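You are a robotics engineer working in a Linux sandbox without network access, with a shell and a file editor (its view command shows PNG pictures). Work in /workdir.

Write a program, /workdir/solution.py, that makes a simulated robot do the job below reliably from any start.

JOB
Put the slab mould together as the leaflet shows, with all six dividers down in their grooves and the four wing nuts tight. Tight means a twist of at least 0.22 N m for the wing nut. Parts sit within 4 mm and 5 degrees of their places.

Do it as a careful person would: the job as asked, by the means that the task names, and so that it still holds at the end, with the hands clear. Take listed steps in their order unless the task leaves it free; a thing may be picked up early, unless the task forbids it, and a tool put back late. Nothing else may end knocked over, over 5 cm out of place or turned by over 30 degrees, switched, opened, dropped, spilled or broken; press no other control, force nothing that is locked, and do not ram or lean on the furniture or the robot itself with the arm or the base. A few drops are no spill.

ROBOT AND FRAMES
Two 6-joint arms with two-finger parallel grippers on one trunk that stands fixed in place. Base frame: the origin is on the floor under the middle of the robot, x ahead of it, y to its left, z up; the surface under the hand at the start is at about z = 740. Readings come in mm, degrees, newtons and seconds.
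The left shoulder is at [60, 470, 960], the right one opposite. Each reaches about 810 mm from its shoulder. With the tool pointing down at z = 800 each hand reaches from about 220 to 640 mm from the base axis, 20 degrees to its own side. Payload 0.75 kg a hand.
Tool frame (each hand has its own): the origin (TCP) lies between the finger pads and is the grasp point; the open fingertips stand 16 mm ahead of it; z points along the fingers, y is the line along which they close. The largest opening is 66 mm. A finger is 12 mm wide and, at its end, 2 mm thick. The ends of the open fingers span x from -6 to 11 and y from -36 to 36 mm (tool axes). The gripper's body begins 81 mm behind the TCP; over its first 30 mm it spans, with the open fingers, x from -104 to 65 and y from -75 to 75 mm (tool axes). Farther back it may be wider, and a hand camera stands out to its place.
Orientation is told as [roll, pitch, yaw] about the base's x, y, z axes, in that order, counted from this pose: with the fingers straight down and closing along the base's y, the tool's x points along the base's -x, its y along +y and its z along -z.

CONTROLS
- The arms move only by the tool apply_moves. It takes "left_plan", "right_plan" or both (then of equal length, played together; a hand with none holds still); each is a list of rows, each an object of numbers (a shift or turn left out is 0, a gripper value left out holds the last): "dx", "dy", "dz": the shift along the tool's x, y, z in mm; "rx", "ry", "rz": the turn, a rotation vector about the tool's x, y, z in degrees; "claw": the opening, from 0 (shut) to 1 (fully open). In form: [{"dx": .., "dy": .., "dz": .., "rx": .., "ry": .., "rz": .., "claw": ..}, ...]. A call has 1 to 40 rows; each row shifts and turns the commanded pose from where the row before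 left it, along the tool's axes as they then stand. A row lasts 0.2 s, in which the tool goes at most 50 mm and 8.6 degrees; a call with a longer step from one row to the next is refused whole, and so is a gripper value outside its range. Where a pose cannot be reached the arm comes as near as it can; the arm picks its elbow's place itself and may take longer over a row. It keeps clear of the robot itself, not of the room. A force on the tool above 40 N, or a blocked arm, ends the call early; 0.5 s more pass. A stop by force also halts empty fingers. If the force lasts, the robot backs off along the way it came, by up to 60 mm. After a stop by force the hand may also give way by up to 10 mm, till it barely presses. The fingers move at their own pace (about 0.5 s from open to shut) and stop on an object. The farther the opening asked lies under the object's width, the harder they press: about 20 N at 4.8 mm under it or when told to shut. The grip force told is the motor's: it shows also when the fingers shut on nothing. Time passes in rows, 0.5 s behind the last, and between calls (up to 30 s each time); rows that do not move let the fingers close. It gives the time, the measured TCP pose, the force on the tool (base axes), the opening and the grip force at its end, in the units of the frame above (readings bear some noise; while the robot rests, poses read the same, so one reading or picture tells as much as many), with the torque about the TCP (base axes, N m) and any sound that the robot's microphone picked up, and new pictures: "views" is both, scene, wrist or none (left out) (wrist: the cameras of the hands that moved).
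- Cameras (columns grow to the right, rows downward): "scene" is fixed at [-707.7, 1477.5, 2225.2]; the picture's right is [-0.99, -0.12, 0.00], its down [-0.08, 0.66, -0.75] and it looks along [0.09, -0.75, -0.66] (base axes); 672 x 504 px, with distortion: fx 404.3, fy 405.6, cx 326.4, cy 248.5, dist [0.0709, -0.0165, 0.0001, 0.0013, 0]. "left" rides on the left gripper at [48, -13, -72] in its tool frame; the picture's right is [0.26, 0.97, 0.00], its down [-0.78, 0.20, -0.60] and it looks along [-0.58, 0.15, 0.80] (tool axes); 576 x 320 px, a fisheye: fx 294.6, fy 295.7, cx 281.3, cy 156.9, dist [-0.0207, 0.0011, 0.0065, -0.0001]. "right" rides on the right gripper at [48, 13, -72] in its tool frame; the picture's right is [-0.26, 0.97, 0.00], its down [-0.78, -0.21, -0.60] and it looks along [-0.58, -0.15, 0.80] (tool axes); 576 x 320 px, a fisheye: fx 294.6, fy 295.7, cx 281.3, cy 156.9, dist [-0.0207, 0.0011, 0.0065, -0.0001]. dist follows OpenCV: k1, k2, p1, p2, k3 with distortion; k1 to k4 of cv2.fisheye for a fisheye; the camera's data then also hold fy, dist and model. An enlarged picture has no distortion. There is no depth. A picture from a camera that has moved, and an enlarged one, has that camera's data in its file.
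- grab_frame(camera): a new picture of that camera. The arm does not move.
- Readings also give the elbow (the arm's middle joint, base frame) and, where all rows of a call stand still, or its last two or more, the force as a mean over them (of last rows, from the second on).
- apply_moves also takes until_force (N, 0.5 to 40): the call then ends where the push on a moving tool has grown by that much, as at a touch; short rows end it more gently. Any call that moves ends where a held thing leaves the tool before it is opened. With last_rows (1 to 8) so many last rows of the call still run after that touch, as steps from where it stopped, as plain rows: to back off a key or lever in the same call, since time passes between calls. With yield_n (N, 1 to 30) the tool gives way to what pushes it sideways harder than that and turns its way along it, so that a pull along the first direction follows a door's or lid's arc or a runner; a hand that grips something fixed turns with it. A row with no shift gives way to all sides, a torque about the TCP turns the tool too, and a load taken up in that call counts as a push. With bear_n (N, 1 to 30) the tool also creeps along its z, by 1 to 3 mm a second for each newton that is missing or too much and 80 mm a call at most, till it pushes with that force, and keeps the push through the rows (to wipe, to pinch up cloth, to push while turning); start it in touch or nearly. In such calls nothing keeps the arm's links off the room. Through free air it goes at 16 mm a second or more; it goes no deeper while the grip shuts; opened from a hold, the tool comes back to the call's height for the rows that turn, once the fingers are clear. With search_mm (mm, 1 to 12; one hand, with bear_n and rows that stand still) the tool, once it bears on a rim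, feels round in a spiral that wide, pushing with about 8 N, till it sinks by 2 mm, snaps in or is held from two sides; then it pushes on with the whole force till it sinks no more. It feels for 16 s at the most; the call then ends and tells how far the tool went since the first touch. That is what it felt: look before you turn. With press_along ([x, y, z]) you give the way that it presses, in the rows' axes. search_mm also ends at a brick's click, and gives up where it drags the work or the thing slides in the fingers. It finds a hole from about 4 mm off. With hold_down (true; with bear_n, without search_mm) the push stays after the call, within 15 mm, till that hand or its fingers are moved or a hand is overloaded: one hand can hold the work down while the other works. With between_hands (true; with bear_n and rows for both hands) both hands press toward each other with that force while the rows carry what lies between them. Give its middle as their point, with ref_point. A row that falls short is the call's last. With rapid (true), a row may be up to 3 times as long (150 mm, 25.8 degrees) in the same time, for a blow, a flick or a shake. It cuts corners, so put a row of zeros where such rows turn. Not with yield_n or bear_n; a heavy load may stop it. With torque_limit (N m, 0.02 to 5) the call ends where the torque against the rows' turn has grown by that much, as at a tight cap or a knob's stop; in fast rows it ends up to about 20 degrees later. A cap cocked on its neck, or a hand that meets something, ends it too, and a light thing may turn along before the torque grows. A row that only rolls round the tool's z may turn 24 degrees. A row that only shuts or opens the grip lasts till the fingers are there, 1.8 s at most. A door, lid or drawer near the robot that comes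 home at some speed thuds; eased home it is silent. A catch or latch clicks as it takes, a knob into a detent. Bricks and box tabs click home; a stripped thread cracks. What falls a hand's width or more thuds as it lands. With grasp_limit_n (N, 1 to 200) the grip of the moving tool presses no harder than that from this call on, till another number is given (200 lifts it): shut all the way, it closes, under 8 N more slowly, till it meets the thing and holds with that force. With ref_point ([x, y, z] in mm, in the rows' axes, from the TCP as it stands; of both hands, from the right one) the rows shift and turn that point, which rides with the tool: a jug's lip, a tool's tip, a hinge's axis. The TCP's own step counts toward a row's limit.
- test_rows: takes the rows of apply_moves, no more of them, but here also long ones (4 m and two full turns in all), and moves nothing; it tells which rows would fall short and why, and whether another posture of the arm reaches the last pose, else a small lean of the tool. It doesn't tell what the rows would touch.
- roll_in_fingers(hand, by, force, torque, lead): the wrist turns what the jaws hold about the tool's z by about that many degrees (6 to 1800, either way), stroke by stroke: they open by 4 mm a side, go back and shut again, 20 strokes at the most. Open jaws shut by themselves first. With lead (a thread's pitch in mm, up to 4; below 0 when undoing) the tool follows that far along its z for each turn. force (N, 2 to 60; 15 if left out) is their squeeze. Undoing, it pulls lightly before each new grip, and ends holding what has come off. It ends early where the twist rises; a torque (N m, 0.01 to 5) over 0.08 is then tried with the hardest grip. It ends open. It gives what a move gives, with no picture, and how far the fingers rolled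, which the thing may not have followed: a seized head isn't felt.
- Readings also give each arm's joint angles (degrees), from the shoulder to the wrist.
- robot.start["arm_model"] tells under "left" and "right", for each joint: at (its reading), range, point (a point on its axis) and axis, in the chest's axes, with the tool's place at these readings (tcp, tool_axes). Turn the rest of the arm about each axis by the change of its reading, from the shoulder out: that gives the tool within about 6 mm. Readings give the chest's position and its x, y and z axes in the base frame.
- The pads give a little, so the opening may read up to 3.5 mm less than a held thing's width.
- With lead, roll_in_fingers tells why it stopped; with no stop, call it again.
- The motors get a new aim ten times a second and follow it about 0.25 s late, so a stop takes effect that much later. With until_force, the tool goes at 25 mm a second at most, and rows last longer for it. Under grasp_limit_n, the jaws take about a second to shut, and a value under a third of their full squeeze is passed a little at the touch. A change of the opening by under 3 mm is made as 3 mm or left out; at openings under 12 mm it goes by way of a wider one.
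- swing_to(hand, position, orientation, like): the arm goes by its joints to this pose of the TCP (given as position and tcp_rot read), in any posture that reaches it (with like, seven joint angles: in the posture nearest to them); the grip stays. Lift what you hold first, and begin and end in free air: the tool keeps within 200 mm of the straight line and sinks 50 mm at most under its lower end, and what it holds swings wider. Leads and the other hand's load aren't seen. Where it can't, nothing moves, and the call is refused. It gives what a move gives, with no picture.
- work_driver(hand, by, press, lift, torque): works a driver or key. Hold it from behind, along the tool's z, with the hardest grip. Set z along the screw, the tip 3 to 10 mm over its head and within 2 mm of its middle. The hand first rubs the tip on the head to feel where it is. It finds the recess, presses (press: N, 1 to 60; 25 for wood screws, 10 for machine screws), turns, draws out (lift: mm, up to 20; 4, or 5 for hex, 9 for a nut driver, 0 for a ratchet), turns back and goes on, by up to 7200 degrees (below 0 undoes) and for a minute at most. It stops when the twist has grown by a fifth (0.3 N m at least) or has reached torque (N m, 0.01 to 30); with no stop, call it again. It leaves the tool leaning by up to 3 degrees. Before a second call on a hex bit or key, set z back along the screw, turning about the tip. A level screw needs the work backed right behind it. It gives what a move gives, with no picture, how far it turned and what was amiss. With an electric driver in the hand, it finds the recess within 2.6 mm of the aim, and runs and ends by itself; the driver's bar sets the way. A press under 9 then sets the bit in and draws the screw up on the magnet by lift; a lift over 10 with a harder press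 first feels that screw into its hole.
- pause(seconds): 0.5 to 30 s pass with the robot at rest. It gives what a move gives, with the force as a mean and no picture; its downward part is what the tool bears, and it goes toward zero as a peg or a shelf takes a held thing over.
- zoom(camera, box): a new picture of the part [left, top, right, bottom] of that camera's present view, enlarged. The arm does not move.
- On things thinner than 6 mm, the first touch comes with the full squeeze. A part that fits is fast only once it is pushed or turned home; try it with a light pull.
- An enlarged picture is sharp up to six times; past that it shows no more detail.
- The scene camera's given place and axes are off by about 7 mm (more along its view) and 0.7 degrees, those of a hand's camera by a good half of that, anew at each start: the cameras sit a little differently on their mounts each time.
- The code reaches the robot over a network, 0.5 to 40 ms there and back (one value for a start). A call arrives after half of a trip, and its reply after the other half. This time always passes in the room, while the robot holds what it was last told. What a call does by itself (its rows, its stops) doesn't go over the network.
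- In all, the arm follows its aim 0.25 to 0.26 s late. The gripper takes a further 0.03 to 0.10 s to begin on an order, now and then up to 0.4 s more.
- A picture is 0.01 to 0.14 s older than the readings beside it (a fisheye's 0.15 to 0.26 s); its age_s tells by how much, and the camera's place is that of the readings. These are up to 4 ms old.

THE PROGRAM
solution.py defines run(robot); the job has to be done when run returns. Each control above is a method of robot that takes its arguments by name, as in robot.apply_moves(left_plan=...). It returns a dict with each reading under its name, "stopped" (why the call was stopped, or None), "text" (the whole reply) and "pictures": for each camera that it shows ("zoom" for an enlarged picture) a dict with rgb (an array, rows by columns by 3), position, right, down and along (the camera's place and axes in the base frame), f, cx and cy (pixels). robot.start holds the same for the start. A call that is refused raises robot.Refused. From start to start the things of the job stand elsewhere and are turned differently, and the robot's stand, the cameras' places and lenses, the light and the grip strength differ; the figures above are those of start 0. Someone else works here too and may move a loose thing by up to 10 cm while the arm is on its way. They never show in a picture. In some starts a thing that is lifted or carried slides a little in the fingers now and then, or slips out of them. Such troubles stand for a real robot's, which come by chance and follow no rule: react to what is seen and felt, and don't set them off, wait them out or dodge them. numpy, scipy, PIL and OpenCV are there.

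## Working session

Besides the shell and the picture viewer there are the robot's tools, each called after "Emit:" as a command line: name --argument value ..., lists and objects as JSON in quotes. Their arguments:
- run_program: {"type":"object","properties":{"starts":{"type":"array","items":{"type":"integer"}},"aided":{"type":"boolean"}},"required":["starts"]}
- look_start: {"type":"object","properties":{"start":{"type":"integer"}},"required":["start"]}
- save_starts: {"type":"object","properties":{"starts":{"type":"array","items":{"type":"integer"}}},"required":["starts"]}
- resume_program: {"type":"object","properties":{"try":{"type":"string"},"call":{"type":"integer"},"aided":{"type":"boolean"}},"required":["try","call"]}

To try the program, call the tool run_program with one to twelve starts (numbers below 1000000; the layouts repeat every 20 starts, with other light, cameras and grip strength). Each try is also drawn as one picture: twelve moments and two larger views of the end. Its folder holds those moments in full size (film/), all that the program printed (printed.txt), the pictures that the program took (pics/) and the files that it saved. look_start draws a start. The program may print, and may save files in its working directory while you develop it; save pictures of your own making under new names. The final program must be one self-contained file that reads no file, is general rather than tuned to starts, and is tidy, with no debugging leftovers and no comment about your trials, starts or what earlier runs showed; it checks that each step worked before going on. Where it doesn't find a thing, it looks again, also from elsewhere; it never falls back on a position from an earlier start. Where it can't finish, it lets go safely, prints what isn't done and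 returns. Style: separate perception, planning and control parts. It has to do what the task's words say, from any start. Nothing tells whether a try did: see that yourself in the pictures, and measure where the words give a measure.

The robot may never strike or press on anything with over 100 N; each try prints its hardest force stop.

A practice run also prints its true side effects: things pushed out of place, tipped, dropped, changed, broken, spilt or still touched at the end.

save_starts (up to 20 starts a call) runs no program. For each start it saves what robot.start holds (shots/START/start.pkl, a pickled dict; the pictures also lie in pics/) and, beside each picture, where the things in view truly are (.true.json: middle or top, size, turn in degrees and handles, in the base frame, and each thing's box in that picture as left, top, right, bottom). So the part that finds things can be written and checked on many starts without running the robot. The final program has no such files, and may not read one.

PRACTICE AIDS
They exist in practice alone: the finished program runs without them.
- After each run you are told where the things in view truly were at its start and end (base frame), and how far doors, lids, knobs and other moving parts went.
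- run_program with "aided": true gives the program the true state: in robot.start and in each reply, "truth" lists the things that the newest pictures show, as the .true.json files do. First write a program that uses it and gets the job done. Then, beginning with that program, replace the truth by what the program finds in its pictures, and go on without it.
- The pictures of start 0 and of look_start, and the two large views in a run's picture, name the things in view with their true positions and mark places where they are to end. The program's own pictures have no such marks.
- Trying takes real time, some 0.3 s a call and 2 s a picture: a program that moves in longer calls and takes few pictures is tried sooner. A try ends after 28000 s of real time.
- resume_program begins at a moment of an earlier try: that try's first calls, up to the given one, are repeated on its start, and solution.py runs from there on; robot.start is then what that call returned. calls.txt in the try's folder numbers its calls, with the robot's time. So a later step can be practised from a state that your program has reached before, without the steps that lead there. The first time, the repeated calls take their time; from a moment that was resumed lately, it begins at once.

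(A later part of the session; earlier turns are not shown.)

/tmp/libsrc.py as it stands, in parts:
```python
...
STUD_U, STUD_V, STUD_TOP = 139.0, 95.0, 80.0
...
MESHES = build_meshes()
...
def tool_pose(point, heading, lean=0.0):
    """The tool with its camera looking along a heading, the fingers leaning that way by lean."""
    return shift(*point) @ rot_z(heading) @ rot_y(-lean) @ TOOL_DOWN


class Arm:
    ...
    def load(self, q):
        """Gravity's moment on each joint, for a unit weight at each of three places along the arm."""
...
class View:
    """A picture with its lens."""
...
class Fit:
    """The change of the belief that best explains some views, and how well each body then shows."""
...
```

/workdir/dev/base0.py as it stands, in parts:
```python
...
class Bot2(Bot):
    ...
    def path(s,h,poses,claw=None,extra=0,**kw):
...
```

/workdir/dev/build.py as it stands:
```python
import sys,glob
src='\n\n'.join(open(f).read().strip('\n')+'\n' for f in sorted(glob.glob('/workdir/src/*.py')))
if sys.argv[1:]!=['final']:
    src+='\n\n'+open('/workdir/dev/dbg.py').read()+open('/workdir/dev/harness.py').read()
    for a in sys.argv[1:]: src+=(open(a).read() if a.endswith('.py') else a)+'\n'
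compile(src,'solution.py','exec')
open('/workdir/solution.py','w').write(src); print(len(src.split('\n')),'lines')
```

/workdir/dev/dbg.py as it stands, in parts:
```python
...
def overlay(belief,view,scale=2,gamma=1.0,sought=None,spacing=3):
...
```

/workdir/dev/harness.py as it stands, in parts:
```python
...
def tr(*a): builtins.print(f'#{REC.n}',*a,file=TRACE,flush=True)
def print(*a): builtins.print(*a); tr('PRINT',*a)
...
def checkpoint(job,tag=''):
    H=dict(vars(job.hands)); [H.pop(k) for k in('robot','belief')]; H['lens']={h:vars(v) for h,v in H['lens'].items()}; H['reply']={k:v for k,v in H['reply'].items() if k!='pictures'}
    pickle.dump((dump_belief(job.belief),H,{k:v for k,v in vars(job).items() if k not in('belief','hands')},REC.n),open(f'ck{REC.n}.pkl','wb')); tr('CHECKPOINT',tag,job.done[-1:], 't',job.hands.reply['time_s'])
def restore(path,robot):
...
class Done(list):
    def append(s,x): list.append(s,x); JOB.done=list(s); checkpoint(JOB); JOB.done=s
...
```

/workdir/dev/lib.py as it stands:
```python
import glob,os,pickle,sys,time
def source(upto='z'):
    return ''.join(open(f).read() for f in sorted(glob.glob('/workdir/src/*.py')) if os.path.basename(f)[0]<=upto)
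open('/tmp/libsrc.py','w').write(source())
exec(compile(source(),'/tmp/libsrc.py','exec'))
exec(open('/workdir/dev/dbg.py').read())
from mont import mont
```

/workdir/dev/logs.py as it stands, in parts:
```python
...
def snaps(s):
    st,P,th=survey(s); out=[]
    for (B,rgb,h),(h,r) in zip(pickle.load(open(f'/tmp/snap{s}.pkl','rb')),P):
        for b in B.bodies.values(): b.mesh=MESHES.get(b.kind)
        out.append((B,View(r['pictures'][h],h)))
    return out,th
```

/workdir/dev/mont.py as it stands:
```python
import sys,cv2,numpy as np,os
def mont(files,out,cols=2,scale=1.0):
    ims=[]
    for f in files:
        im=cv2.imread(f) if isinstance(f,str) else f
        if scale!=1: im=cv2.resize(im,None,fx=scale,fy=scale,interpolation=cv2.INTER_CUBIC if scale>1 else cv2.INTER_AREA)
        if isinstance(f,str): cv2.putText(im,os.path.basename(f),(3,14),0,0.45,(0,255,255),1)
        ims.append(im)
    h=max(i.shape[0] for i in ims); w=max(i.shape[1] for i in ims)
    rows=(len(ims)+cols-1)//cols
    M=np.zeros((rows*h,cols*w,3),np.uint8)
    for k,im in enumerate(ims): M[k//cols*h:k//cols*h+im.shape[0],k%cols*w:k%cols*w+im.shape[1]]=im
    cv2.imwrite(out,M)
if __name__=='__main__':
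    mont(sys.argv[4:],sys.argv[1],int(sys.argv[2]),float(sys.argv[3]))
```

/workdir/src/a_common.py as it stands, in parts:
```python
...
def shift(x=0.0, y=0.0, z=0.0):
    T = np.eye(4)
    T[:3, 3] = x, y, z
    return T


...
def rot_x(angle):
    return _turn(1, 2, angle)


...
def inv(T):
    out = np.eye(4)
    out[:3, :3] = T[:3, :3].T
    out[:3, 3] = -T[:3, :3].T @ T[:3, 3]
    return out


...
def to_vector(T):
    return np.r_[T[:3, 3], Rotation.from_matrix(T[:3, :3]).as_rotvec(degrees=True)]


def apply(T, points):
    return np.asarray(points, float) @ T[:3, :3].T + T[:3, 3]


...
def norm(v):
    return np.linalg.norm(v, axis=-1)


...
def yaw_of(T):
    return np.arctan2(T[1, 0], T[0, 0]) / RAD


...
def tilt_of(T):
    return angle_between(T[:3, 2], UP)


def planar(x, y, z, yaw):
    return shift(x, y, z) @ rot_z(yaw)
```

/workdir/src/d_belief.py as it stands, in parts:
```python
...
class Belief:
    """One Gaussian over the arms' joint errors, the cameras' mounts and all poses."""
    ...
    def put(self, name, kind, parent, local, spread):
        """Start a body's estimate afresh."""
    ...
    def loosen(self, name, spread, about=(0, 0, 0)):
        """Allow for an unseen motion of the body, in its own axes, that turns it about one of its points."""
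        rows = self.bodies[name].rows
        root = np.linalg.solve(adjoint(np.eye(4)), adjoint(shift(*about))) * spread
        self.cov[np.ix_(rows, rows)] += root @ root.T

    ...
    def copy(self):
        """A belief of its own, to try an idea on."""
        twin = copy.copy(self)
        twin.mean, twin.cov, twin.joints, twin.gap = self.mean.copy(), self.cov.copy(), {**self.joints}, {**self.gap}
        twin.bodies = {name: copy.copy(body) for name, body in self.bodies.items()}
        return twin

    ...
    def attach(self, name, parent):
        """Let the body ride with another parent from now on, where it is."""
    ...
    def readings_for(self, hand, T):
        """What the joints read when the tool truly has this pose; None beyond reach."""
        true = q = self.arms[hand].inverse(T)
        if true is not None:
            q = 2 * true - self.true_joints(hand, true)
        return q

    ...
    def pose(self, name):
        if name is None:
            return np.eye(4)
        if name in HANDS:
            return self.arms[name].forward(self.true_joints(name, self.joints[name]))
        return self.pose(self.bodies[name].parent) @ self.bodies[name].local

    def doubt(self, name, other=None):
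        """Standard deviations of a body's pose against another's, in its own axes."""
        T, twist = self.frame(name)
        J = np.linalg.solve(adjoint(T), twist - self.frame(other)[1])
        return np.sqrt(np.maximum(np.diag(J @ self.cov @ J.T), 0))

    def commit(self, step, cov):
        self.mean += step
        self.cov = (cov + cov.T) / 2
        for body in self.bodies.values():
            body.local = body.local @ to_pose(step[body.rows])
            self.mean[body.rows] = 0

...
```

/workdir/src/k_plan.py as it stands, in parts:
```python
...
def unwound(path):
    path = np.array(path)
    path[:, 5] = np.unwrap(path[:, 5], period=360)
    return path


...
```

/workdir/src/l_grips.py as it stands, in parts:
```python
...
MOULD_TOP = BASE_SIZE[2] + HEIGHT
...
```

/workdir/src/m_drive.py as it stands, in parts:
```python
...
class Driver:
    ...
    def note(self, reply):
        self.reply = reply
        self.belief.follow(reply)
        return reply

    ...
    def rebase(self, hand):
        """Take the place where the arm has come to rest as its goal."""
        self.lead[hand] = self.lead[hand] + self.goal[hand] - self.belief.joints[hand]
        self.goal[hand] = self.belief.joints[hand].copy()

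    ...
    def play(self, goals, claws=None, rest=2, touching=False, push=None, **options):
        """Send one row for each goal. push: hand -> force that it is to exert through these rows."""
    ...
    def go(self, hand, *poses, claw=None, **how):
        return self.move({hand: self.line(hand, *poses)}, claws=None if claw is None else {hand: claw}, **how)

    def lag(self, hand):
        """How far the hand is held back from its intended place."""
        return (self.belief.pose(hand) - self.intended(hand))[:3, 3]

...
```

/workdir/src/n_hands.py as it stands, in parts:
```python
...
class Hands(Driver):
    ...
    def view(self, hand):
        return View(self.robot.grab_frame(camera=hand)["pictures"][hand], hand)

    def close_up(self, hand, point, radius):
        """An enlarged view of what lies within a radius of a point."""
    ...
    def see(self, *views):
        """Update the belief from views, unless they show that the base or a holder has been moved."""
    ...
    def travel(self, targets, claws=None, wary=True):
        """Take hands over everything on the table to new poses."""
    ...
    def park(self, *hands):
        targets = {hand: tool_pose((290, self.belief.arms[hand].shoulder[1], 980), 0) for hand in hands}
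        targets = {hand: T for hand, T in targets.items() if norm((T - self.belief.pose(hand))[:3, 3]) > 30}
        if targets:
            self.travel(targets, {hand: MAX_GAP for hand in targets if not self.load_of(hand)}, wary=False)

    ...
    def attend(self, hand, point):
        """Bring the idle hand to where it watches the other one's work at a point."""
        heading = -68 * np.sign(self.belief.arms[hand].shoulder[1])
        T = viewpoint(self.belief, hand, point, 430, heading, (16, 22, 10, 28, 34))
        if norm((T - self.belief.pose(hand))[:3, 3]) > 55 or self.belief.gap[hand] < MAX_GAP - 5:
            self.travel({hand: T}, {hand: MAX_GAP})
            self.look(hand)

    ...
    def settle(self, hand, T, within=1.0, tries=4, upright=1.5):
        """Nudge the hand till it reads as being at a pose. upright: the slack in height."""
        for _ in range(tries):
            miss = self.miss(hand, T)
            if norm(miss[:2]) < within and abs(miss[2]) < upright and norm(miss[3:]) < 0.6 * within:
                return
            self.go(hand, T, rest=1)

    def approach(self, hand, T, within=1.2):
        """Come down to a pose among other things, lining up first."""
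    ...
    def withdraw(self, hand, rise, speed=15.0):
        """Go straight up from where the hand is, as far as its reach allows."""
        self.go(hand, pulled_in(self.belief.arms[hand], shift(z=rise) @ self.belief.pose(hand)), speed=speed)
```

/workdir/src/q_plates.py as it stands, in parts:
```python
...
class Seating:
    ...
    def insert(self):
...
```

```bash
cd /workdir; sed -i "s/{k:v for k,v in vars(job).items() if k not in('belief','hands')}/{k:(list(v) if k=='done' else v) for k,v in vars(job).items() if k not in('belief','hands')}/" dev/harness.py
cat >> dev/lib.py <<'EOF'
def load_belief(d):
    B=Belief.__new__(Belief); vars(B).update(copy.deepcopy(d))
    def mk(c,v): o=c.__new__(c); vars(o).update(v); return o
    B.bodies={n:mk(Body,{**v,'mesh':MESHES.get(v['kind'])}) for n,v in B.bodies.items()}; B.arms={h:mk(Arm,v) for h,v in B.arms.items()}
    return B
def load_view(v):
    o=View.__new__(View); vars(o).update(v); return o
EOF
cat > /tmp/a.py <<'EOF'
import sys; sys.path.insert(0,'/workdir/dev')
from lib import *
S=pickle.load(open('/workdir/runs/015_start0/snaps.pkl','rb'))
ims=[]
for i,(b,v) in enumerate(S):
    v=load_view(v); print(i,v.rgb.shape,v.focal)
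    if i>=4:
        im=v.rgb[...,::-1]; 
        im=(255*(im/255)**0.6).astype('u1')
        im=cv2.resize(im,(400,400*im.shape[0]//im.shape[1]),interpolation=cv2.INTER_AREA); im=cv2.copyMakeBorder(im,0,400-im.shape[0],0,0,0); ims.append(im)
cv2.imwrite('/tmp/m.png',np.vstack([np.hstack(ims[k:k+4]) for k in range(0,16,4)]))
EOF
python3 /tmp/a.py | head -8
```

```text
0 (320, 576, 3) [294.6 295.7]
1 (576, 576, 3) [1696.4 1696.4]
2 (576, 576, 3) [1644.4 1644.4]
3 (576, 576, 3) [1564.6 1564.6]
4 (320, 576, 3) [294.6 295.7]
5 (576, 576, 3) [1674.4 1674.4]
6 (576, 576, 3) [1553.3 1553.3]
7 (576, 576, 3) [1398.3 1398.3]
```

View /tmp/m.png

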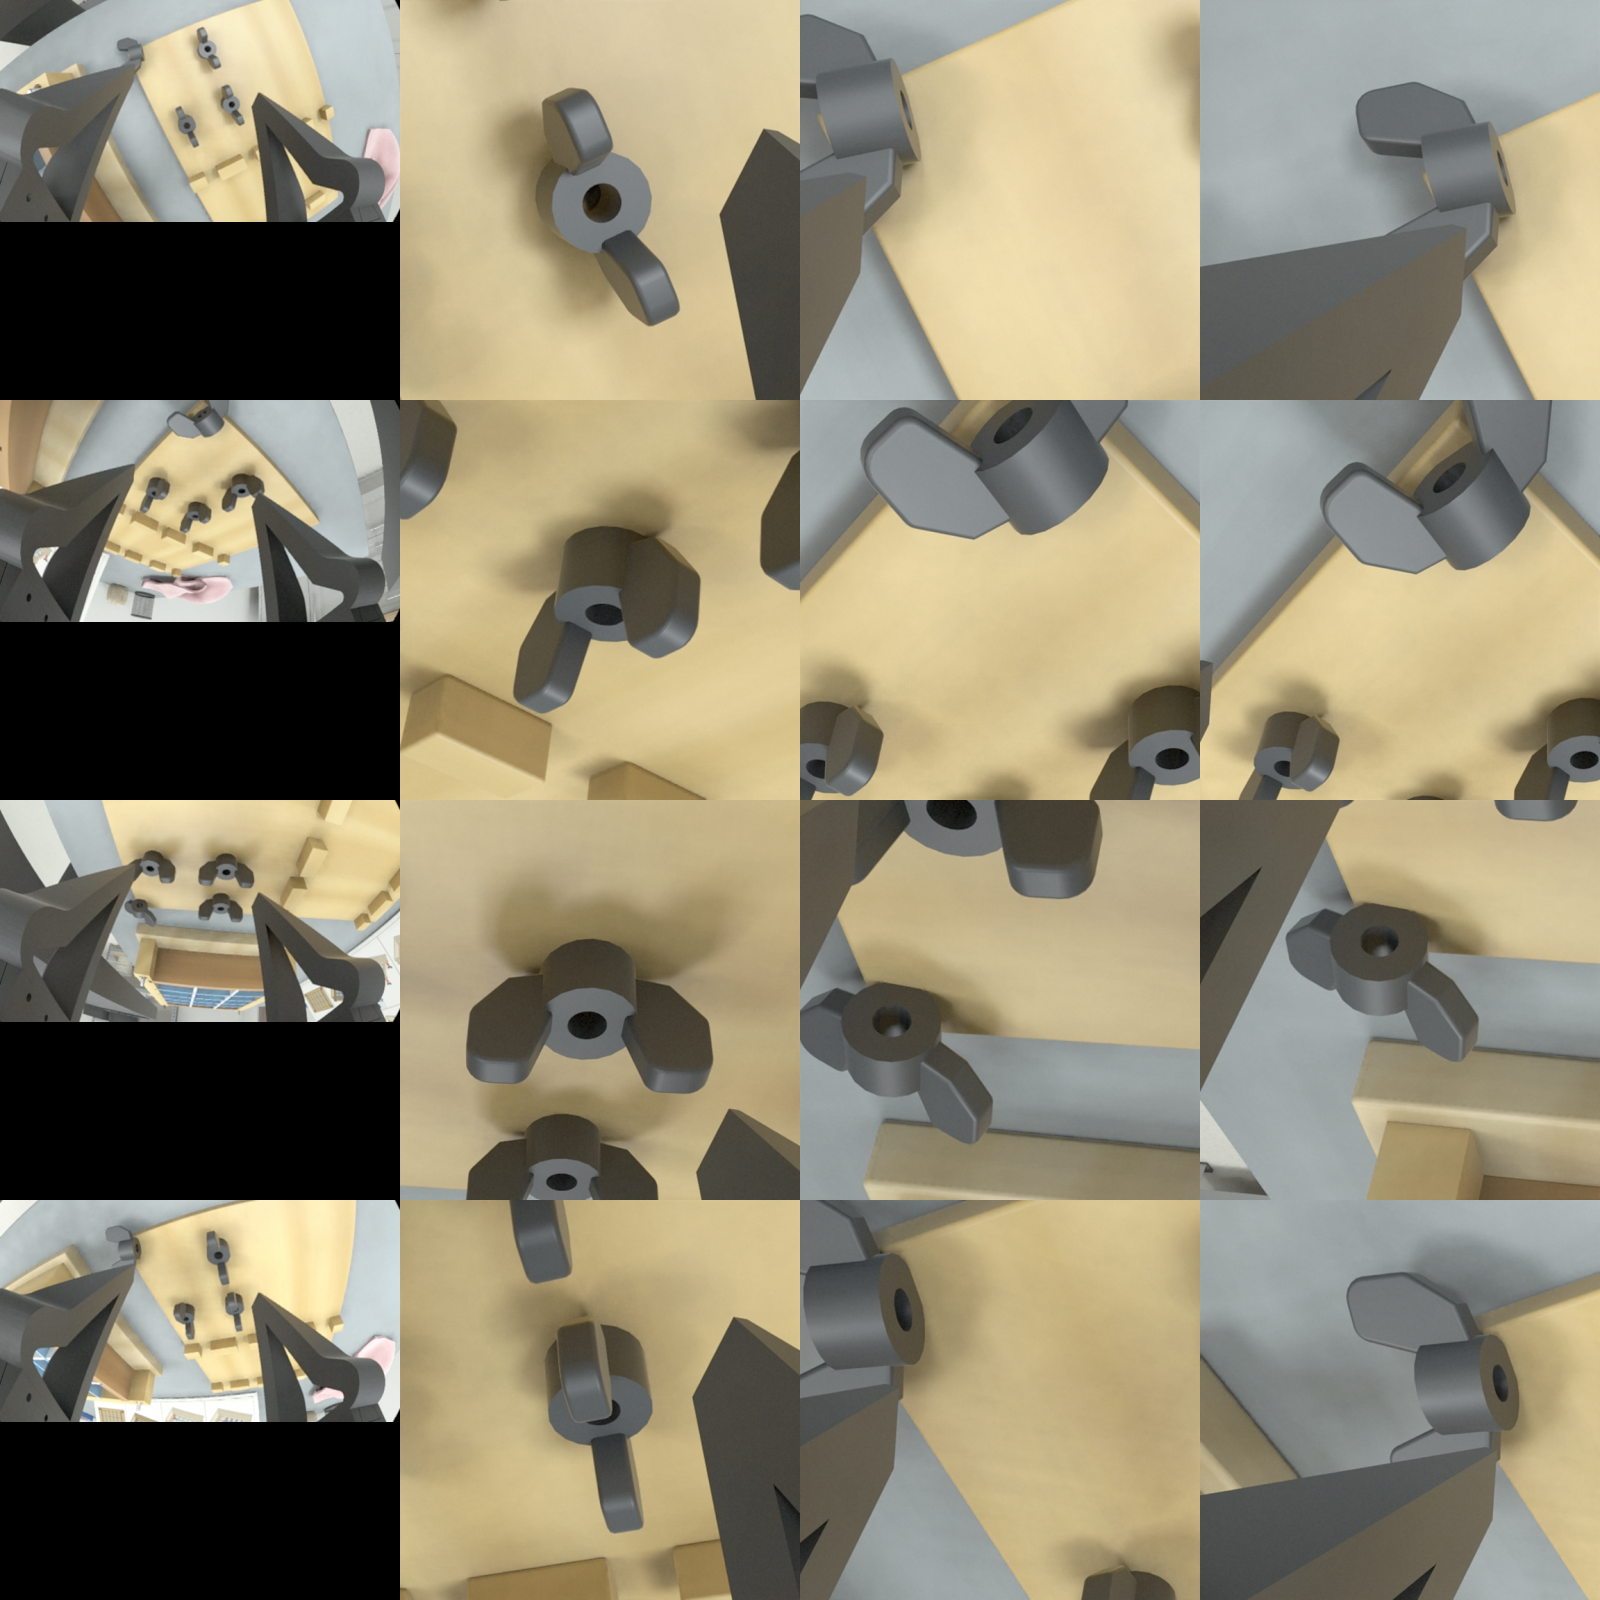

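```bash
cd /workdir; cat > /tmp/a.py <<'EOF'
import sys; sys.path.insert(0,'/workdir/dev')
from lib import *
S=pickle.load(open('/workdir/runs/015_start0/snaps.pkl','rb'))
ims=[]
for i,k in ((5,0),(9,0),(13,0),(7,1),(11,1),(15,1)):
    B=load_belief(S[i][0]); v=load_view(S[i][1])
    for n,p in enumerate(((348,314),(351,267),(292,311))): B.put(f'nut {n}','nut',None,planar(p[0]+3.5,p[1]+2,750,3),(2,2,.5,0,0,3))
    B.put('nut 3','nut',None,planar(273.5,245,758.3,-9)@rot_x(90)@shift(z=-12),(2,1,2,4,8,4))
    f=Fit(B,[v],[f'nut {n}' for n in range(4)]); f.commit(); print(f.seen, [B.pose(f'nut {n}')[:3,3].round(1) for n in (0,3)])
    ims.append(overlay(B,v,1,0.6,[f'nut {n}' for n in range(4)]))
cv2.imwrite('/tmp/m.png',np.vstack([np.hstack(ims[k:k+3]) for k in (0,3)]))
EOF
python3 /tmp/a.py
```

```text
{np.str_('nut 0'): (115, 0.6347826086956522), np.str_('nut 2'): (2, 0.0)} [array([352.2, 318. , 750.3]), array([275.4, 256.9, 758.3])]
{np.str_('nut 0'): (112, 0.8482142857142857), np.str_('nut 2'): (24, 0.9583333333333334), np.str_('nut 1'): (24, 0.6666666666666666)} [array([351. , 316.9, 751.1]), array([275.4, 256.9, 758.3])]
{np.str_('nut 0'): (126, 0.8809523809523809), np.str_('nut 1'): (74, 0.7972972972972973)} [array([351.6, 317.7, 751.4]), array([275.4, 256.9, 758.3])]
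{np.str_('nut 3'): (99, 0.7676767676767676)} [array([351.5, 316. , 750. ]), array([275.1, 257.9, 758.7])]
{np.str_('nut 0'): (5, 1.0), np.str_('nut 2'): (55, 0.8181818181818182), np.str_('nut 3'): (106, 0.8962264150943396), np.str_('nut 1'): (80, 0.8875)} [array([351.9, 317.7, 750.1]), array([274.6, 257. , 759. ])]
{np.str_('nut 2'): (12, 1.0), np.str_('nut 3'): (123, 0.3170731707317073)} [array([351.5, 316. , 750. ]), array([276.2, 259.7, 760.5])]
```

View /tmp/m.png

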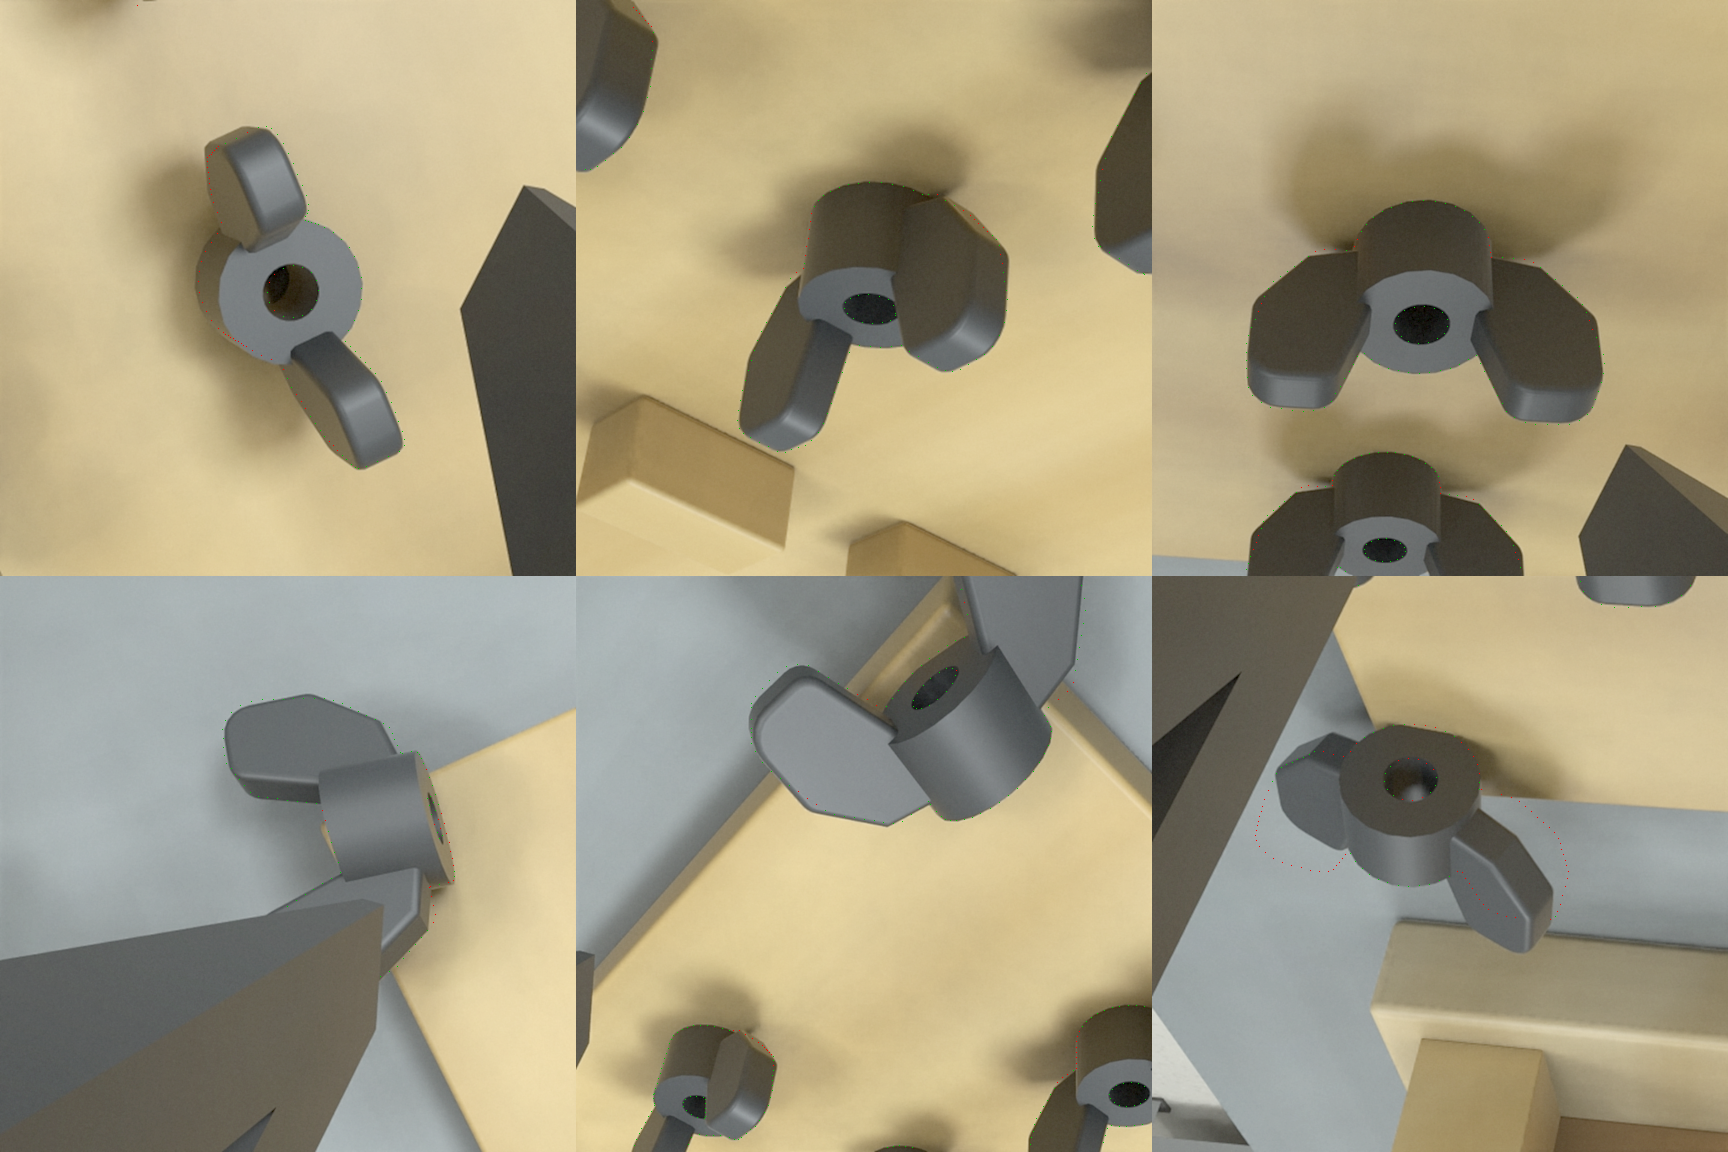

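```bash
cd /workdir; cat > dev/n1.py <<'EOF'
RESUME="014_start0/ck451.pkl"
def hub_grip(heading,z=17.5): return tool_pose((0,0,z),heading)@shift(x=-1)
def nut_truth(p):
    c=[t for t in REC.truth if 'nut' in t['name']]
    if not c: return ''
    t=min(c,key=lambda t:norm(np.array(t['centre'])-p)); return {k:v for k,v in t.items() if k not in('name','box','size')}
def experiment(job):
    B,H=job.belief,job.hands
    H.park('right')
    for n,p in enumerate(((348,314),(351,267),(292,311))): B.put(f'nut {n}','nut',None,planar(p[0]+3.5,p[1]+2,750,3),(2,2,.5,0,0,3))
    name,hand='nut 2','left'
    grip=hub_grip(0)
    H.travel({hand:shift(z=50)@B.pose(name)@grip},{hand:40})
    H.see(H.view(hand),H.close_up(hand,apply(B.pose(name),(0,0,12)),35))
    H.approach(hand,B.pose(name)@grip,0.8)
    H.see(H.close_up(hand,apply(B.pose(name),(0,0,12)),35))
    H.settle(hand,B.pose(name)@grip,0.8,upright=0.8)
    tr('rel',to_vector(inv(B.pose(name)@grip)@B.pose(hand)))
    tr('gap',H.grip(hand,0))
    L=inv(B.pose(hand))@B.pose(name); L[1,3]=0
    B.put(name,'nut',hand,L,(1,.3,1,1,2,3))
    H.withdraw(hand,30,10)
    H.see(H.close_up(hand,apply(B.pose(name),(0,0,12)),35))
    tr('in hand',to_vector(inv(grip)@inv(B.bodies[name].local)),B.doubt(name,hand))
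    stud=(139,95)
    seat=lambda:B.pose('base')@shift(*stud,STUD_TOP)
    tr('stud',seat()[:3,3])
    H.attend('right',seat()[:3,3])
    def at(rise,heading,dx=0,dy=0): return planar(*(seat()[:3,3]+(dx,dy,rise)),heading)@inv(B.bodies[name].local)
    def check(tag,s=.3):
        B.loosen(name,(s,.05,s,.3,3*s,3*s),(0,0,6))
        p=apply(seat(),(0,0,5))
        H.see(H.view(hand),H.close_up(hand,p,35),H.close_up('right',p,45))
        R=inv(seat())@B.pose(name)
        tr(tag,'nut',R[:3,3],'tilt',round(tilt_of(R),1),'yaw',round(yaw_of(B.pose(name))),'doubt',B.doubt(name,'base'),'lag',H.lag(hand),'q5',B.joints[hand][5].round(1),'in hand',to_vector(inv(grip)@inv(B.bodies[name].local)),H.reply['left_wrist_torque'],nut_truth(p))
    h0=70
    H.travel({hand:at(22,h0)}); check('high')
    H.go(hand,at(6,h0),speed=8); check('low')
    H.settle(hand,at(3,h0),.6,4,1); check('settled')
    checkpoint(job)
    rows=[B.readings_for(hand,at(2-.4*k,h0,.8*np.sin(k*np.pi/2)*(k<18),.8*np.sin(k*np.pi/3)*(k<18))) for k in range(20)]
    H.play({hand:unwound([H.goal[hand],*rows])[1:]},touching=True); check('pecked',1)
    checkpoint(job)
    for k in range(3):
        H.go(hand,at(-6,h0-90*k-45),at(-6,h0-90*k-90),touching=True); check(f'turned {k}',1)
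    checkpoint(job)
    H.go(hand,at(6,h0-270),touching=True,speed=3); check('pulled',1)
    checkpoint(job)
EOF
python3 dev/build.py dev/n1.py
```

```text
2133 lines
```

Emit:
resume_program --try "014_start0" --call 451 --aided true

```text
start 0: the program ran to its end; ended at 698 s after 55 calls; force stops 0; side effects: sm nut2 is still touched; picture: runs/016_start0/film.png
truly, at the start (base frame, mm): slab mould base middle [455.0, 31.0, 780.0], turned -86.0 degrees; mould side middle [412.0, 411.0, 775.0], turned 3.0 degrees; mould end middle [471.0, 318.0, 775.0], turned 3.0 degrees; long divider middle [379.0, -191.0, 775.0], turned 5.0 degrees; mould side middle [414.0, 361.0, 775.0], turned 3.0 degrees; mould end middle [474.0, 274.0, 775.0], turned 3.0 degrees; long divider middle [382.0, -230.0, 775.0], turned 5.0 degrees; short divider middle [385.0, -270.0, 775.0], turned 5.0 degrees; short divider middle [389.0, -310.0, 775.0], turned 5.0 degrees; short divider middle [392.0, -350.0, 775.0], turned 5.0 degrees; short divider middle [396.0, -390.0, 775.0], turned 5.0 degrees; wing nut middle [348.0, 314.0, 762.0], turned 3.0 degrees; wing nut middle [351.0, 267.0, 762.0], turned 3.0 degrees; wing nut middle [292.0, 311.0, 762.0], turned 3.0 degrees; wing nut middle [273.0, 242.0, 758.0], turned -9.0 degrees; divider holder middle [387.0, -290.0, 752.0], turned -85.0 degrees
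truly, at the end (base frame, mm): slab mould base middle [363.0, 28.0, 783.0], turned -90.0 degrees; mould side middle [267.0, 29.0, 786.0], turned -90.0 degrees; mould end middle [365.0, 147.0, 789.0], turned 179.0 degrees; long divider middle [392.0, 28.0, 786.0], turned -91.0 degrees; mould side middle [459.0, 27.0, 786.0], turned 90.0 degrees; mould end middle [361.0, -91.0, 784.0], turned -1.0 degrees; long divider middle [334.0, 28.0, 786.0], turned -91.0 degrees; short divider middle [361.0, -41.0, 785.0], turned 180.0 degrees; short divider middle [364.0, 5.0, 786.0], turned 179.0 degrees; short divider middle [364.0, 51.0, 787.0], turned 179.0 degrees; short divider middle [365.0, 96.0, 788.0], turned 179.0 degrees; wing nut middle [348.0, 314.0, 762.0], turned 3.0 degrees; wing nut middle [351.0, 267.0, 762.0], turned 3.0 degrees; wing nut middle [268.0, 166.0, 831.0], turned 160.0 degrees; wing nut middle [270.0, 243.0, 758.0], turned -9.0 degrees; wall holder middle [415.0, 341.0, 752.0], turned -87.0 degrees
Traceback (most recent call last):
  File "solution.py", line 2080, in run
    globals().get('experiment',Job.work)(JOB)
    ~~~~~~~~~~~~~~~~~~~~~~~~~~~~~~~~~~~~^^^^^
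  File "solution.py", line 2130, in experiment
    H.go(hand,at(6,h0-270),touching=True,speed=3); check('pulled',1)
                                                   ~~~~~^^^^^^^^^^^^
  File "solution.py", line 2116, in check
    H.see(H.view(hand),H.close_up(hand,p,35),H.close_up('right',p,45))
    ~~~~~^^^^^^^^^^^^^^^^^^^^^^^^^^^^^^^^^^^^^^^^^^^^^^^^^^^^^^^^^^^^^
  File "solution.py", line 1533, in see
    raise Moved(board)
<run_path>.Moved: the wall holder is not where it was

uns/016_start0 calls 506 pics 29 real 109 cpu 6 done 12
```

```bash
cd /workdir; cut -c1-420 runs/016_start0/trace.txt | sed -e 's/\(   fit\).*\(nut 2:[^ ]*\).*\(z2.*\)/\1 \2 \3/'
```

```text
#455    fit nut 2:167/0.84 z2 12
#462    fit nut 2:109/0.73 z2 7
#466 rel [ 0.38  1.27  0.54 -0.34  0.28 -0.02]
#467 gap 16.1
#469    fit nut 2:92/0.86 z2 2
#469 in hand [ 1.28 -0.05  1.01 -0.18  0.25 -0.49] [0.21 0.08 0.27 0.42 0.64 0.38]
#469 stud [273.07 169.25 820.  ]
#471    fit base:79/0.94 divider holder:16/1.00 end #0:20/0.35 end #1:24/0.88 long #0:25/0.64 long #1:53/0.79 nut 0:32/0.91 nut 1:38/0.84 short #2:25/0.64 short #3:42/0.62 short #4:40/0.55 short #5:25/0.40 side #2:74/0.92 side #3:76/1.00 wall holder:54/0.96 z2 16
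#475    fit nut 2:168/0.86 z2 17
#475 high nut [ 0.97  4.28 19.91] tilt 1.7 yaw 70 doubt [0.15 0.07 0.18 0.3  0.41 0.24] lag [0. 0. 0.] q5 122.4 in hand [ 1.45  0.04  0.53  0.43  0.6  -0.58] [-0.02, -0.07, -0.04] {'centre': [265.0, 168.0, 850.0], 'yaw': 70.0, 'tilt': 1, 'foot_top_z': [838.0, 863.0]}
#479    fit nut 2:172/0.91 z2 11
#479 low nut [-0.25 -0.05  7.45] tilt 0.1 yaw 70 doubt [0.15 0.07 0.18 0.27 0.41 0.23] lag [0. 0. 0.] q5 122.6 in hand [ 1.43  0.06  0.57  0.48  0.52 -0.45] [0.06, 0.03, -0.02] {'centre': [269.0, 167.0, 838.0], 'yaw': 70.0, 'tilt': 1, 'foot_top_z': [825.0, 850.0]}
#486    fit nut 2:173/0.90 z2 7
#486 settled nut [0.1  0.57 3.18] tilt 0.2 yaw 70 doubt [0.15 0.06 0.18 0.27 0.41 0.23] lag [0. 0. 0.] q5 122.2 in hand [ 1.39  0.08  0.63  0.51  0.53 -0.41] [0.05, 0.0, 0.06] {'centre': [269.0, 167.0, 833.0], 'yaw': 70.0, 'tilt': 1, 'foot_top_z': [821.0, 845.0]}
#486 CHECKPOINT  ['short 3'] t 675.1
#490    fit nut 2:180/0.87 z2 10
#490 pecked nut [-0.83  0.37 -3.88] tilt 0.5 yaw 72 doubt [0.16 0.07 0.2  0.26 0.46 0.23] lag [-0.58 -0.51  1.87] q5 122.4 in hand [1.32 0.2  0.7  1.06 0.55 1.38] [0.15, 0.13, -0.01] {'centre': [269.0, 167.0, 826.0], 'yaw': 71.0, 'tilt': 0, 'foot_top_z': [814.0, 838.0]}
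#490 CHECKPOINT  ['short 3'] t 680.7
#494    fit nut 2:167/0.84 z2 25
#494 turned 0 nut [ 0.47  1.05 -4.06] tilt 0.8 yaw -19 doubt [0.16 0.08 0.19 0.24 0.46 0.25] lag [-0.57 -0.32  1.77] q5 29.2 in hand [1.36 0.3  0.84 1.57 0.03 1.97] [0.08, -0.02, 0.08] {'centre': [269.0, 167.0, 826.0], 'yaw': -20.0, 'tilt': 0, 'foot_top_z': [814.0, 838.0]}
#498    fit nut 2:167/0.95 z2 23
#498 turned 1 nut [ 1.1  -0.1  -4.12] tilt 0.6 yaw -110 doubt [0.17 0.06 0.21 0.22 0.48 0.25] lag [-0.95  0.17  1.69] q5 -61.4 in hand [ 1.31  0.37  1.08  1.7  -0.35  2.48] [0.04, -0.03, 0.12] {'centre': [269.0, 167.0, 825.0], 'yaw': -110.0, 'tilt': 0, 'foot_top_z': [813.0, 837.0]}
#502    fit nut 2:182/0.80 z2 15
#502 turned 2 nut [ 0.02 -0.66 -5.12] tilt 1.5 yaw 161 doubt [0.14 0.07 0.16 0.21 0.38 0.23] lag [0.61 0.38 1.48] q5 -148.5 in hand [ 2.03  0.36  0.47  1.68 -1.89  3.38] [-0.09, 0.1, 0.13] {'centre': [269.0, 167.0, 825.0], 'yaw': 161.0, 'tilt': 0, 'foot_top_z': [813.0, 837.0]}
#502 CHECKPOINT  ['short 3'] t 694.9
#506 PRINT Traceback (most recent call last):
  File "solution.py", line 2080, in run
    globals().get('experiment',Job.work)(JOB)
    ~~~~~~~~~~~~~~~~~~~~~~~~~~~~~~~~~~~~^^^^^
  File "solution.py", line 2130, in experiment
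    H.go(hand,at(6,h0-270),touching=True,speed=3); check('pulled',1)
                                                   ~~~~~^^^^^^^^^^^^
  File "solution.py", line 2116, in check
    H.see(H.view(hand),H.close_up(hand,p,35),H.close_up('right',p,45))
    ~~~~~^^^^^^^^^^^^^^^^^^^^^^^^^^^^^^^^^^^^^^^^^^^^^^^^^^^^^^^^^^^^^
  File "solution.py", line 1533, in see
    raise Moved(board)
<run_path>.Moved: the wall holder is not where it was
```

```bash
cd /workdir; cat > dev/n2.py <<'EOF'
RESUME="016_start0/ck502.pkl"
def hub_grip(heading,z=17.5): return tool_pose((0,0,z),heading)@shift(x=-1)
def nut_truth(p):
    c=[t for t in REC.truth if 'nut' in t['name']]
    if not c: return ''
    t=min(c,key=lambda t:norm(np.array(t['centre'])-p)); return {k:v for k,v in t.items() if k not in('name','box','size')}
def experiment(job):
    B,H=job.belief,job.hands
    name,hand='nut 2','left'
    stud=(139,95)
    seat=lambda:B.pose('base')@shift(*stud,MOULD_TOP)
    H.go(hand,B.pose(hand),touching=True,rest=0)
    H.grip(hand,54); H.rebase(hand)
    B.attach(name,'base')
    h=yaw_of(B.pose(name))
    T=tool_pose(apply(seat(),(0,0,15.5+4)),h)
    H.go(hand,T); H.settle(hand,T,.7,4,1)
    def raw(rows,**k):
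        r=H.note(H.robot.apply_moves(left_plan=rows,**k))
        return r
    def look(tag):
        B.loosen(name,(.1,.1,1,.3,.3,6))
        p=apply(seat(),(0,0,10))
        H.see(H.close_up(hand,p,35),H.close_up('right',p,45))
        R=inv(seat())@B.pose(name); tr(tag,'nut',R[:3,3],yaw_of(B.pose(name)),'hand',apply(inv(seat()),B.pose(hand)[:3,3]),nut_truth(p))
    look('before')
    back=[{'rz':-22.5}]*8+[{'rz':0.}]*1
    for k in range(11):
        t0=H.reply['time_s']
        r=raw(back+[{'claw':0.}]+[{'rz':22.5}]*8+[{'rz':0.}]*2+([{'claw':54/66}]),torque_limit=0.15)
        tr('stroke',k,r['time_s']-t0,B.joints[hand].round(1),r['left_wrist_torque'],r['stopped'])
        if r['stopped']: return checkpoint(job)
        if k%4==2: look(k)
    checkpoint(job)
    for k in range(8):
        raw(back+[{'claw':0.}]); q=B.joints[hand][5]
        for j in range(9):
            r=raw([{'rz':5.}]*4)
            lag=B.joints[hand][5]-(q-20*(j+1))
            tr('step',k,j,'lag',round(lag,2),r['left_wrist_torque'],B.gap[hand])
            if lag>1.5: 
                checkpoint(job); look('seated'); return
        raw([{'claw':54/66}]); look(k); checkpoint(job)
EOF
python3 dev/build.py dev/n2.py
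```

```text
2128 lines
```

Emit:
resume_program --try "016_start0" --call 502 --aided true

```text
start 0: the program ran to its end; ended at 717 s after 11 calls; force stops 0; side effects: none; picture: runs/017_start0/film.png
truly, at the start (base frame, mm): slab mould base middle [455.0, 31.0, 780.0], turned -86.0 degrees; mould side middle [412.0, 411.0, 775.0], turned 3.0 degrees; mould end middle [471.0, 318.0, 775.0], turned 3.0 degrees; long divider middle [379.0, -191.0, 775.0], turned 5.0 degrees; mould side middle [414.0, 361.0, 775.0], turned 3.0 degrees; mould end middle [474.0, 274.0, 775.0], turned 3.0 degrees; long divider middle [382.0, -230.0, 775.0], turned 5.0 degrees; short divider middle [385.0, -270.0, 775.0], turned 5.0 degrees; short divider middle [389.0, -310.0, 775.0], turned 5.0 degrees; short divider middle [392.0, -350.0, 775.0], turned 5.0 degrees; short divider middle [396.0, -390.0, 775.0], turned 5.0 degrees; wing nut middle [348.0, 314.0, 762.0], turned 3.0 degrees; wing nut middle [351.0, 267.0, 762.0], turned 3.0 degrees; wing nut middle [292.0, 311.0, 762.0], turned 3.0 degrees; wing nut middle [273.0, 242.0, 758.0], turned -9.0 degrees; divider holder middle [387.0, -290.0, 752.0], turned -85.0 degrees
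truly, at the end (base frame, mm): slab mould base middle [361.0, 27.0, 780.0], turned -90.0 degrees; mould side middle [266.0, 27.0, 783.0], turned -90.0 degrees; mould end middle [362.0, 147.0, 783.0], turned -180.0 degrees; long divider middle [391.0, 28.0, 783.0], turned -90.0 degrees; mould side middle [457.0, 28.0, 783.0], turned 90.0 degrees; mould end middle [361.0, -91.0, 783.0], turned 0.0 degrees; long divider middle [333.0, 28.0, 783.0], turned -90.0 degrees; short divider middle [360.0, -41.0, 783.0], turned -180.0 degrees; short divider middle [362.0, 5.0, 783.0], turned -180.0 degrees; short divider middle [362.0, 51.0, 783.0], turned 180.0 degrees; short divider middle [363.0, 96.0, 783.0], turned -180.0 degrees; wing nut middle [348.0, 314.0, 762.0], turned 3.0 degrees; wing nut middle [351.0, 267.0, 762.0], turned 3.0 degrees; wing nut middle [265.0, 166.0, 824.0], turned -18.0 degrees; wing nut middle [270.0, 243.0, 758.0], turned -9.0 degrees; wall holder middle [415.0, 341.0, 752.0], turned -87.0 degrees
Traceback (most recent call last):
  File "solution.py", line 2080, in run
    globals().get('experiment',Job.work)(JOB)
    ~~~~~~~~~~~~~~~~~~~~~~~~~~~~~~~~~~~~^^^^^
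  File "solution.py", line 2116, in experiment
    if k%4==2: look(k)
               ~~~~^^^
  File "solution.py", line 2107, in look
    H.see(H.close_up(hand,p,35),H.close_up('right',p,45))
    ~~~~~^^^^^^^^^^^^^^^^^^^^^^^^^^^^^^^^^^^^^^^^^^^^^^^^
  File "solution.py", line 1533, in see
    raise Moved(board)
<run_path>.Moved: the wall holder is not where it was

uns/017_start0 calls 513 pics 4 real 35 cpu 1 done 12
```

```bash
cd /workdir; cut -c1-320 runs/017_start0/trace.txt | sed -e 's/\(   fit\).*\(nut 2:[^ ]*\).*\(z2.*\)/\1 \2 \3/'
```

```text
#508    fit nut 2:108/0.94 z2 9
#508 before nut [-0.12 -1.25  7.85] 161.66522039593636 hand [ 0.82  0.2  18.57] {'centre': [269.0, 167.0, 825.0], 'yaw': 161.0, 'tilt': 0, 'foot_top_z': [813.0, 837.0]}
#509 stroke 0 6.0 [  56.2   17.9  114.    -2.1   49.5 -145.5] [-0.01, -0.04, 0.05] None
#510 stroke 1 5.5 [  56.5   17.9  114.    -2.2   49.4 -145.4] [0.01, 0.05, 0.02] None
#511 stroke 2 5.5 [  56.4   17.9  114.1   -2.1   49.1 -145.2] [0.02, 0.04, 0.09] None
#513 PRINT Traceback (most recent call last):
  File "solution.py", line 2080, in run
    globals().get('experiment',Job.work)(JOB)
    ~~~~~~~~~~~~~~~~~~~~~~~~~~~~~~~~~~~~^^^^^
  File "solution.py", line 2116, in experiment
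    if k%4==2: look(k)
               ~~~~^^^
  File "solution.py", line 2107, in look
    H.see(H.close_up(hand,p,35),H.close_up('right',p,45))
    ~~~~~^^^^^^^^^^^^^^^^^^^^^^^^^^^^^^^^^^^^^^^^^^^^^^^^
  File "solution.py", line 1533, in see
    raise Moved(board)
<run_path>.Moved: the wall holder is not where it was
```

```bash
cd /workdir; sed -i 's/        B.loosen(name,(.1,.1,1,.3,.3,6))/        B.loosen(name,(.1,.1,1,.3,.3,6)); B.loosen("base",(2.5,2.5,0,0,0,.8))/' dev/n2.py; python3 dev/build.py dev/n2.py
```

```text
2128 lines
```

Emit:
resume_program --try "016_start0" --call 502 --aided true

```text
start 0: the program ran to its end; ended at 774 s after 30 calls; force stops 0; side effects: sm nut2 is still touched; picture: runs/018_start0/film.png
truly, at the start (base frame, mm): slab mould base middle [455.0, 31.0, 780.0], turned -86.0 degrees; mould side middle [412.0, 411.0, 775.0], turned 3.0 degrees; mould end middle [471.0, 318.0, 775.0], turned 3.0 degrees; long divider middle [379.0, -191.0, 775.0], turned 5.0 degrees; mould side middle [414.0, 361.0, 775.0], turned 3.0 degrees; mould end middle [474.0, 274.0, 775.0], turned 3.0 degrees; long divider middle [382.0, -230.0, 775.0], turned 5.0 degrees; short divider middle [385.0, -270.0, 775.0], turned 5.0 degrees; short divider middle [389.0, -310.0, 775.0], turned 5.0 degrees; short divider middle [392.0, -350.0, 775.0], turned 5.0 degrees; short divider middle [396.0, -390.0, 775.0], turned 5.0 degrees; wing nut middle [348.0, 314.0, 762.0], turned 3.0 degrees; wing nut middle [351.0, 267.0, 762.0], turned 3.0 degrees; wing nut middle [292.0, 311.0, 762.0], turned 3.0 degrees; wing nut middle [273.0, 242.0, 758.0], turned -9.0 degrees; divider holder middle [387.0, -290.0, 752.0], turned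 -85.0 degrees
truly, at the end (base frame, mm): slab mould base middle [364.0, 27.0, 780.0], turned -90.0 degrees; mould side middle [268.0, 28.0, 783.0], turned -90.0 degrees; mould end middle [366.0, 147.0, 783.0], turned 180.0 degrees; long divider middle [393.0, 27.0, 783.0], turned -91.0 degrees; mould side middle [459.0, 26.0, 783.0], turned 90.0 degrees; mould end middle [362.0, -92.0, 783.0], turned -1.0 degrees; long divider middle [335.0, 27.0, 783.0], turned -91.0 degrees; short divider middle [362.0, -42.0, 783.0], turned 180.0 degrees; short divider middle [365.0, 5.0, 783.0], turned 180.0 degrees; short divider middle [365.0, 50.0, 783.0], turned 179.0 degrees; short divider middle [366.0, 95.0, 783.0], turned 180.0 degrees; wing nut middle [348.0, 314.0, 762.0], turned 3.0 degrees; wing nut middle [351.0, 267.0, 762.0], turned 3.0 degrees; wing nut middle [269.0, 166.0, 820.0], turned 1.0 degrees; wing nut middle [270.0, 243.0, 758.0], turned -9.0 degrees; wall holder middle [415.0, 341.0, 752.0], turned -87.0 degrees
uns/018_start0 calls 532 pics 10 real 125 cpu 3 done 12
```

```bash
cd /workdir; cut -c1-320 runs/018_start0/trace.txt | sed -e 's/\(   fit\).*\(nut 2:[^ ]*\).*\(z2.*\)/\1 \2 \3/'
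```

```text
#511    fit nut 2:108/0.93 z2 8
#511 before nut [-0.08 -1.22  7.99] 161.72888142569093 hand [-0.03  0.78 19.51] {'centre': [269.0, 167.0, 825.0], 'yaw': 161.0, 'tilt': 0, 'foot_top_z': [813.0, 837.0]}
#512 stroke 0 6.199999999999932 [  55.9   18.1  113.8   -1.9   48.9 -146.5] [0.07, 0.01, 0.01] None
#513 stroke 1 5.899999999999977 [  56.    18.2  113.7   -1.8   49.1 -146.5] [0.05, 0.0, 0.06] None
#514 stroke 2 6.0 [  56.    18.3  113.7   -2.    48.8 -146.5] [0.05, 0.06, 0.08] None
#516    fit nut 2:121/0.86 z2 7
#516 2 nut [-0.15 -1.18  6.32] 163.83548966527954 hand [-1.32 -1.13 18.01] {'centre': [269.0, 166.0, 824.0], 'yaw': -17.0, 'tilt': 0, 'foot_top_z': [812.0, 836.0]}
#517 stroke 3 6.400000000000091 [  56.    18.3  113.7   -1.7   49.1 -146.5] [0.08, 0.0, 0.04] None
#518 stroke 4 6.099999999999909 [  56.    18.4  113.7   -2.    49.  -145.9] [0.04, 0.1, 0.06] None
#519 stroke 5 6.0 [  56.1   18.4  113.6   -2.1   49.  -145.8] [0.01, 0.04, 0.09] None
#520 stroke 6 5.5 [  55.9   18.5  113.7   -2.    49.1 -146.2] [-0.04, -0.05, 0.05] None
#522    fit nut 2:123/0.86 z2 9
#522 6 nut [-0.11 -1.07  4.2 ] 168.9919053227273 hand [-0.9  -1.48 16.97] {'centre': [269.0, 166.0, 822.0], 'yaw': -11.0, 'tilt': 0, 'foot_top_z': [810.0, 834.0]}
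#523 stroke 7 6.600000000000023 [  55.9   18.5  113.6   -1.6   49.  -146.8] [0.07, 0.02, 0.05] None
#524 stroke 8 5.7000000000000455 [  55.9   18.5  113.7   -1.6   49.  -146.9] [0.06, 0.0, 0.01] None
#525 stroke 9 6.0 [  56.1   18.5  113.7   -1.7   49.1 -146.6] [0.03, -0.07, -0.01] None
#526 stroke 10 5.899999999999977 [  55.9   18.5  113.6   -1.7   49.2 -146.4] [0.03, 0.07, 0.1] None
#528    fit nut 2:143/0.31 z2 8
#528 10 nut [-0.07 -1.08  2.65] 172.65922573443333 hand [-0.14 -0.75 16.72] {'centre': [269.0, 166.0, 820.0], 'yaw': 19.0, 'tilt': 0, 'foot_top_z': [808.0, 832.0]}
#528 CHECKPOINT  ['short 3'] t 768.5
#530 step 0 0 lag 2.43 [-0.01, -0.31, 1.41] 18.6
#530 CHECKPOINT  ['short 3'] t 773.6
#532    fit nut 2:89/0.72 z2 19
#532 seated nut [-0.05 -0.77  0.17] -177.6802054317082 hand [-0.59  0.01 17.07] {'centre': [269.0, 166.0, 820.0], 'yaw': 1.0, 'tilt': 0, 'foot_top_z': [808.0, 832.0]}
```

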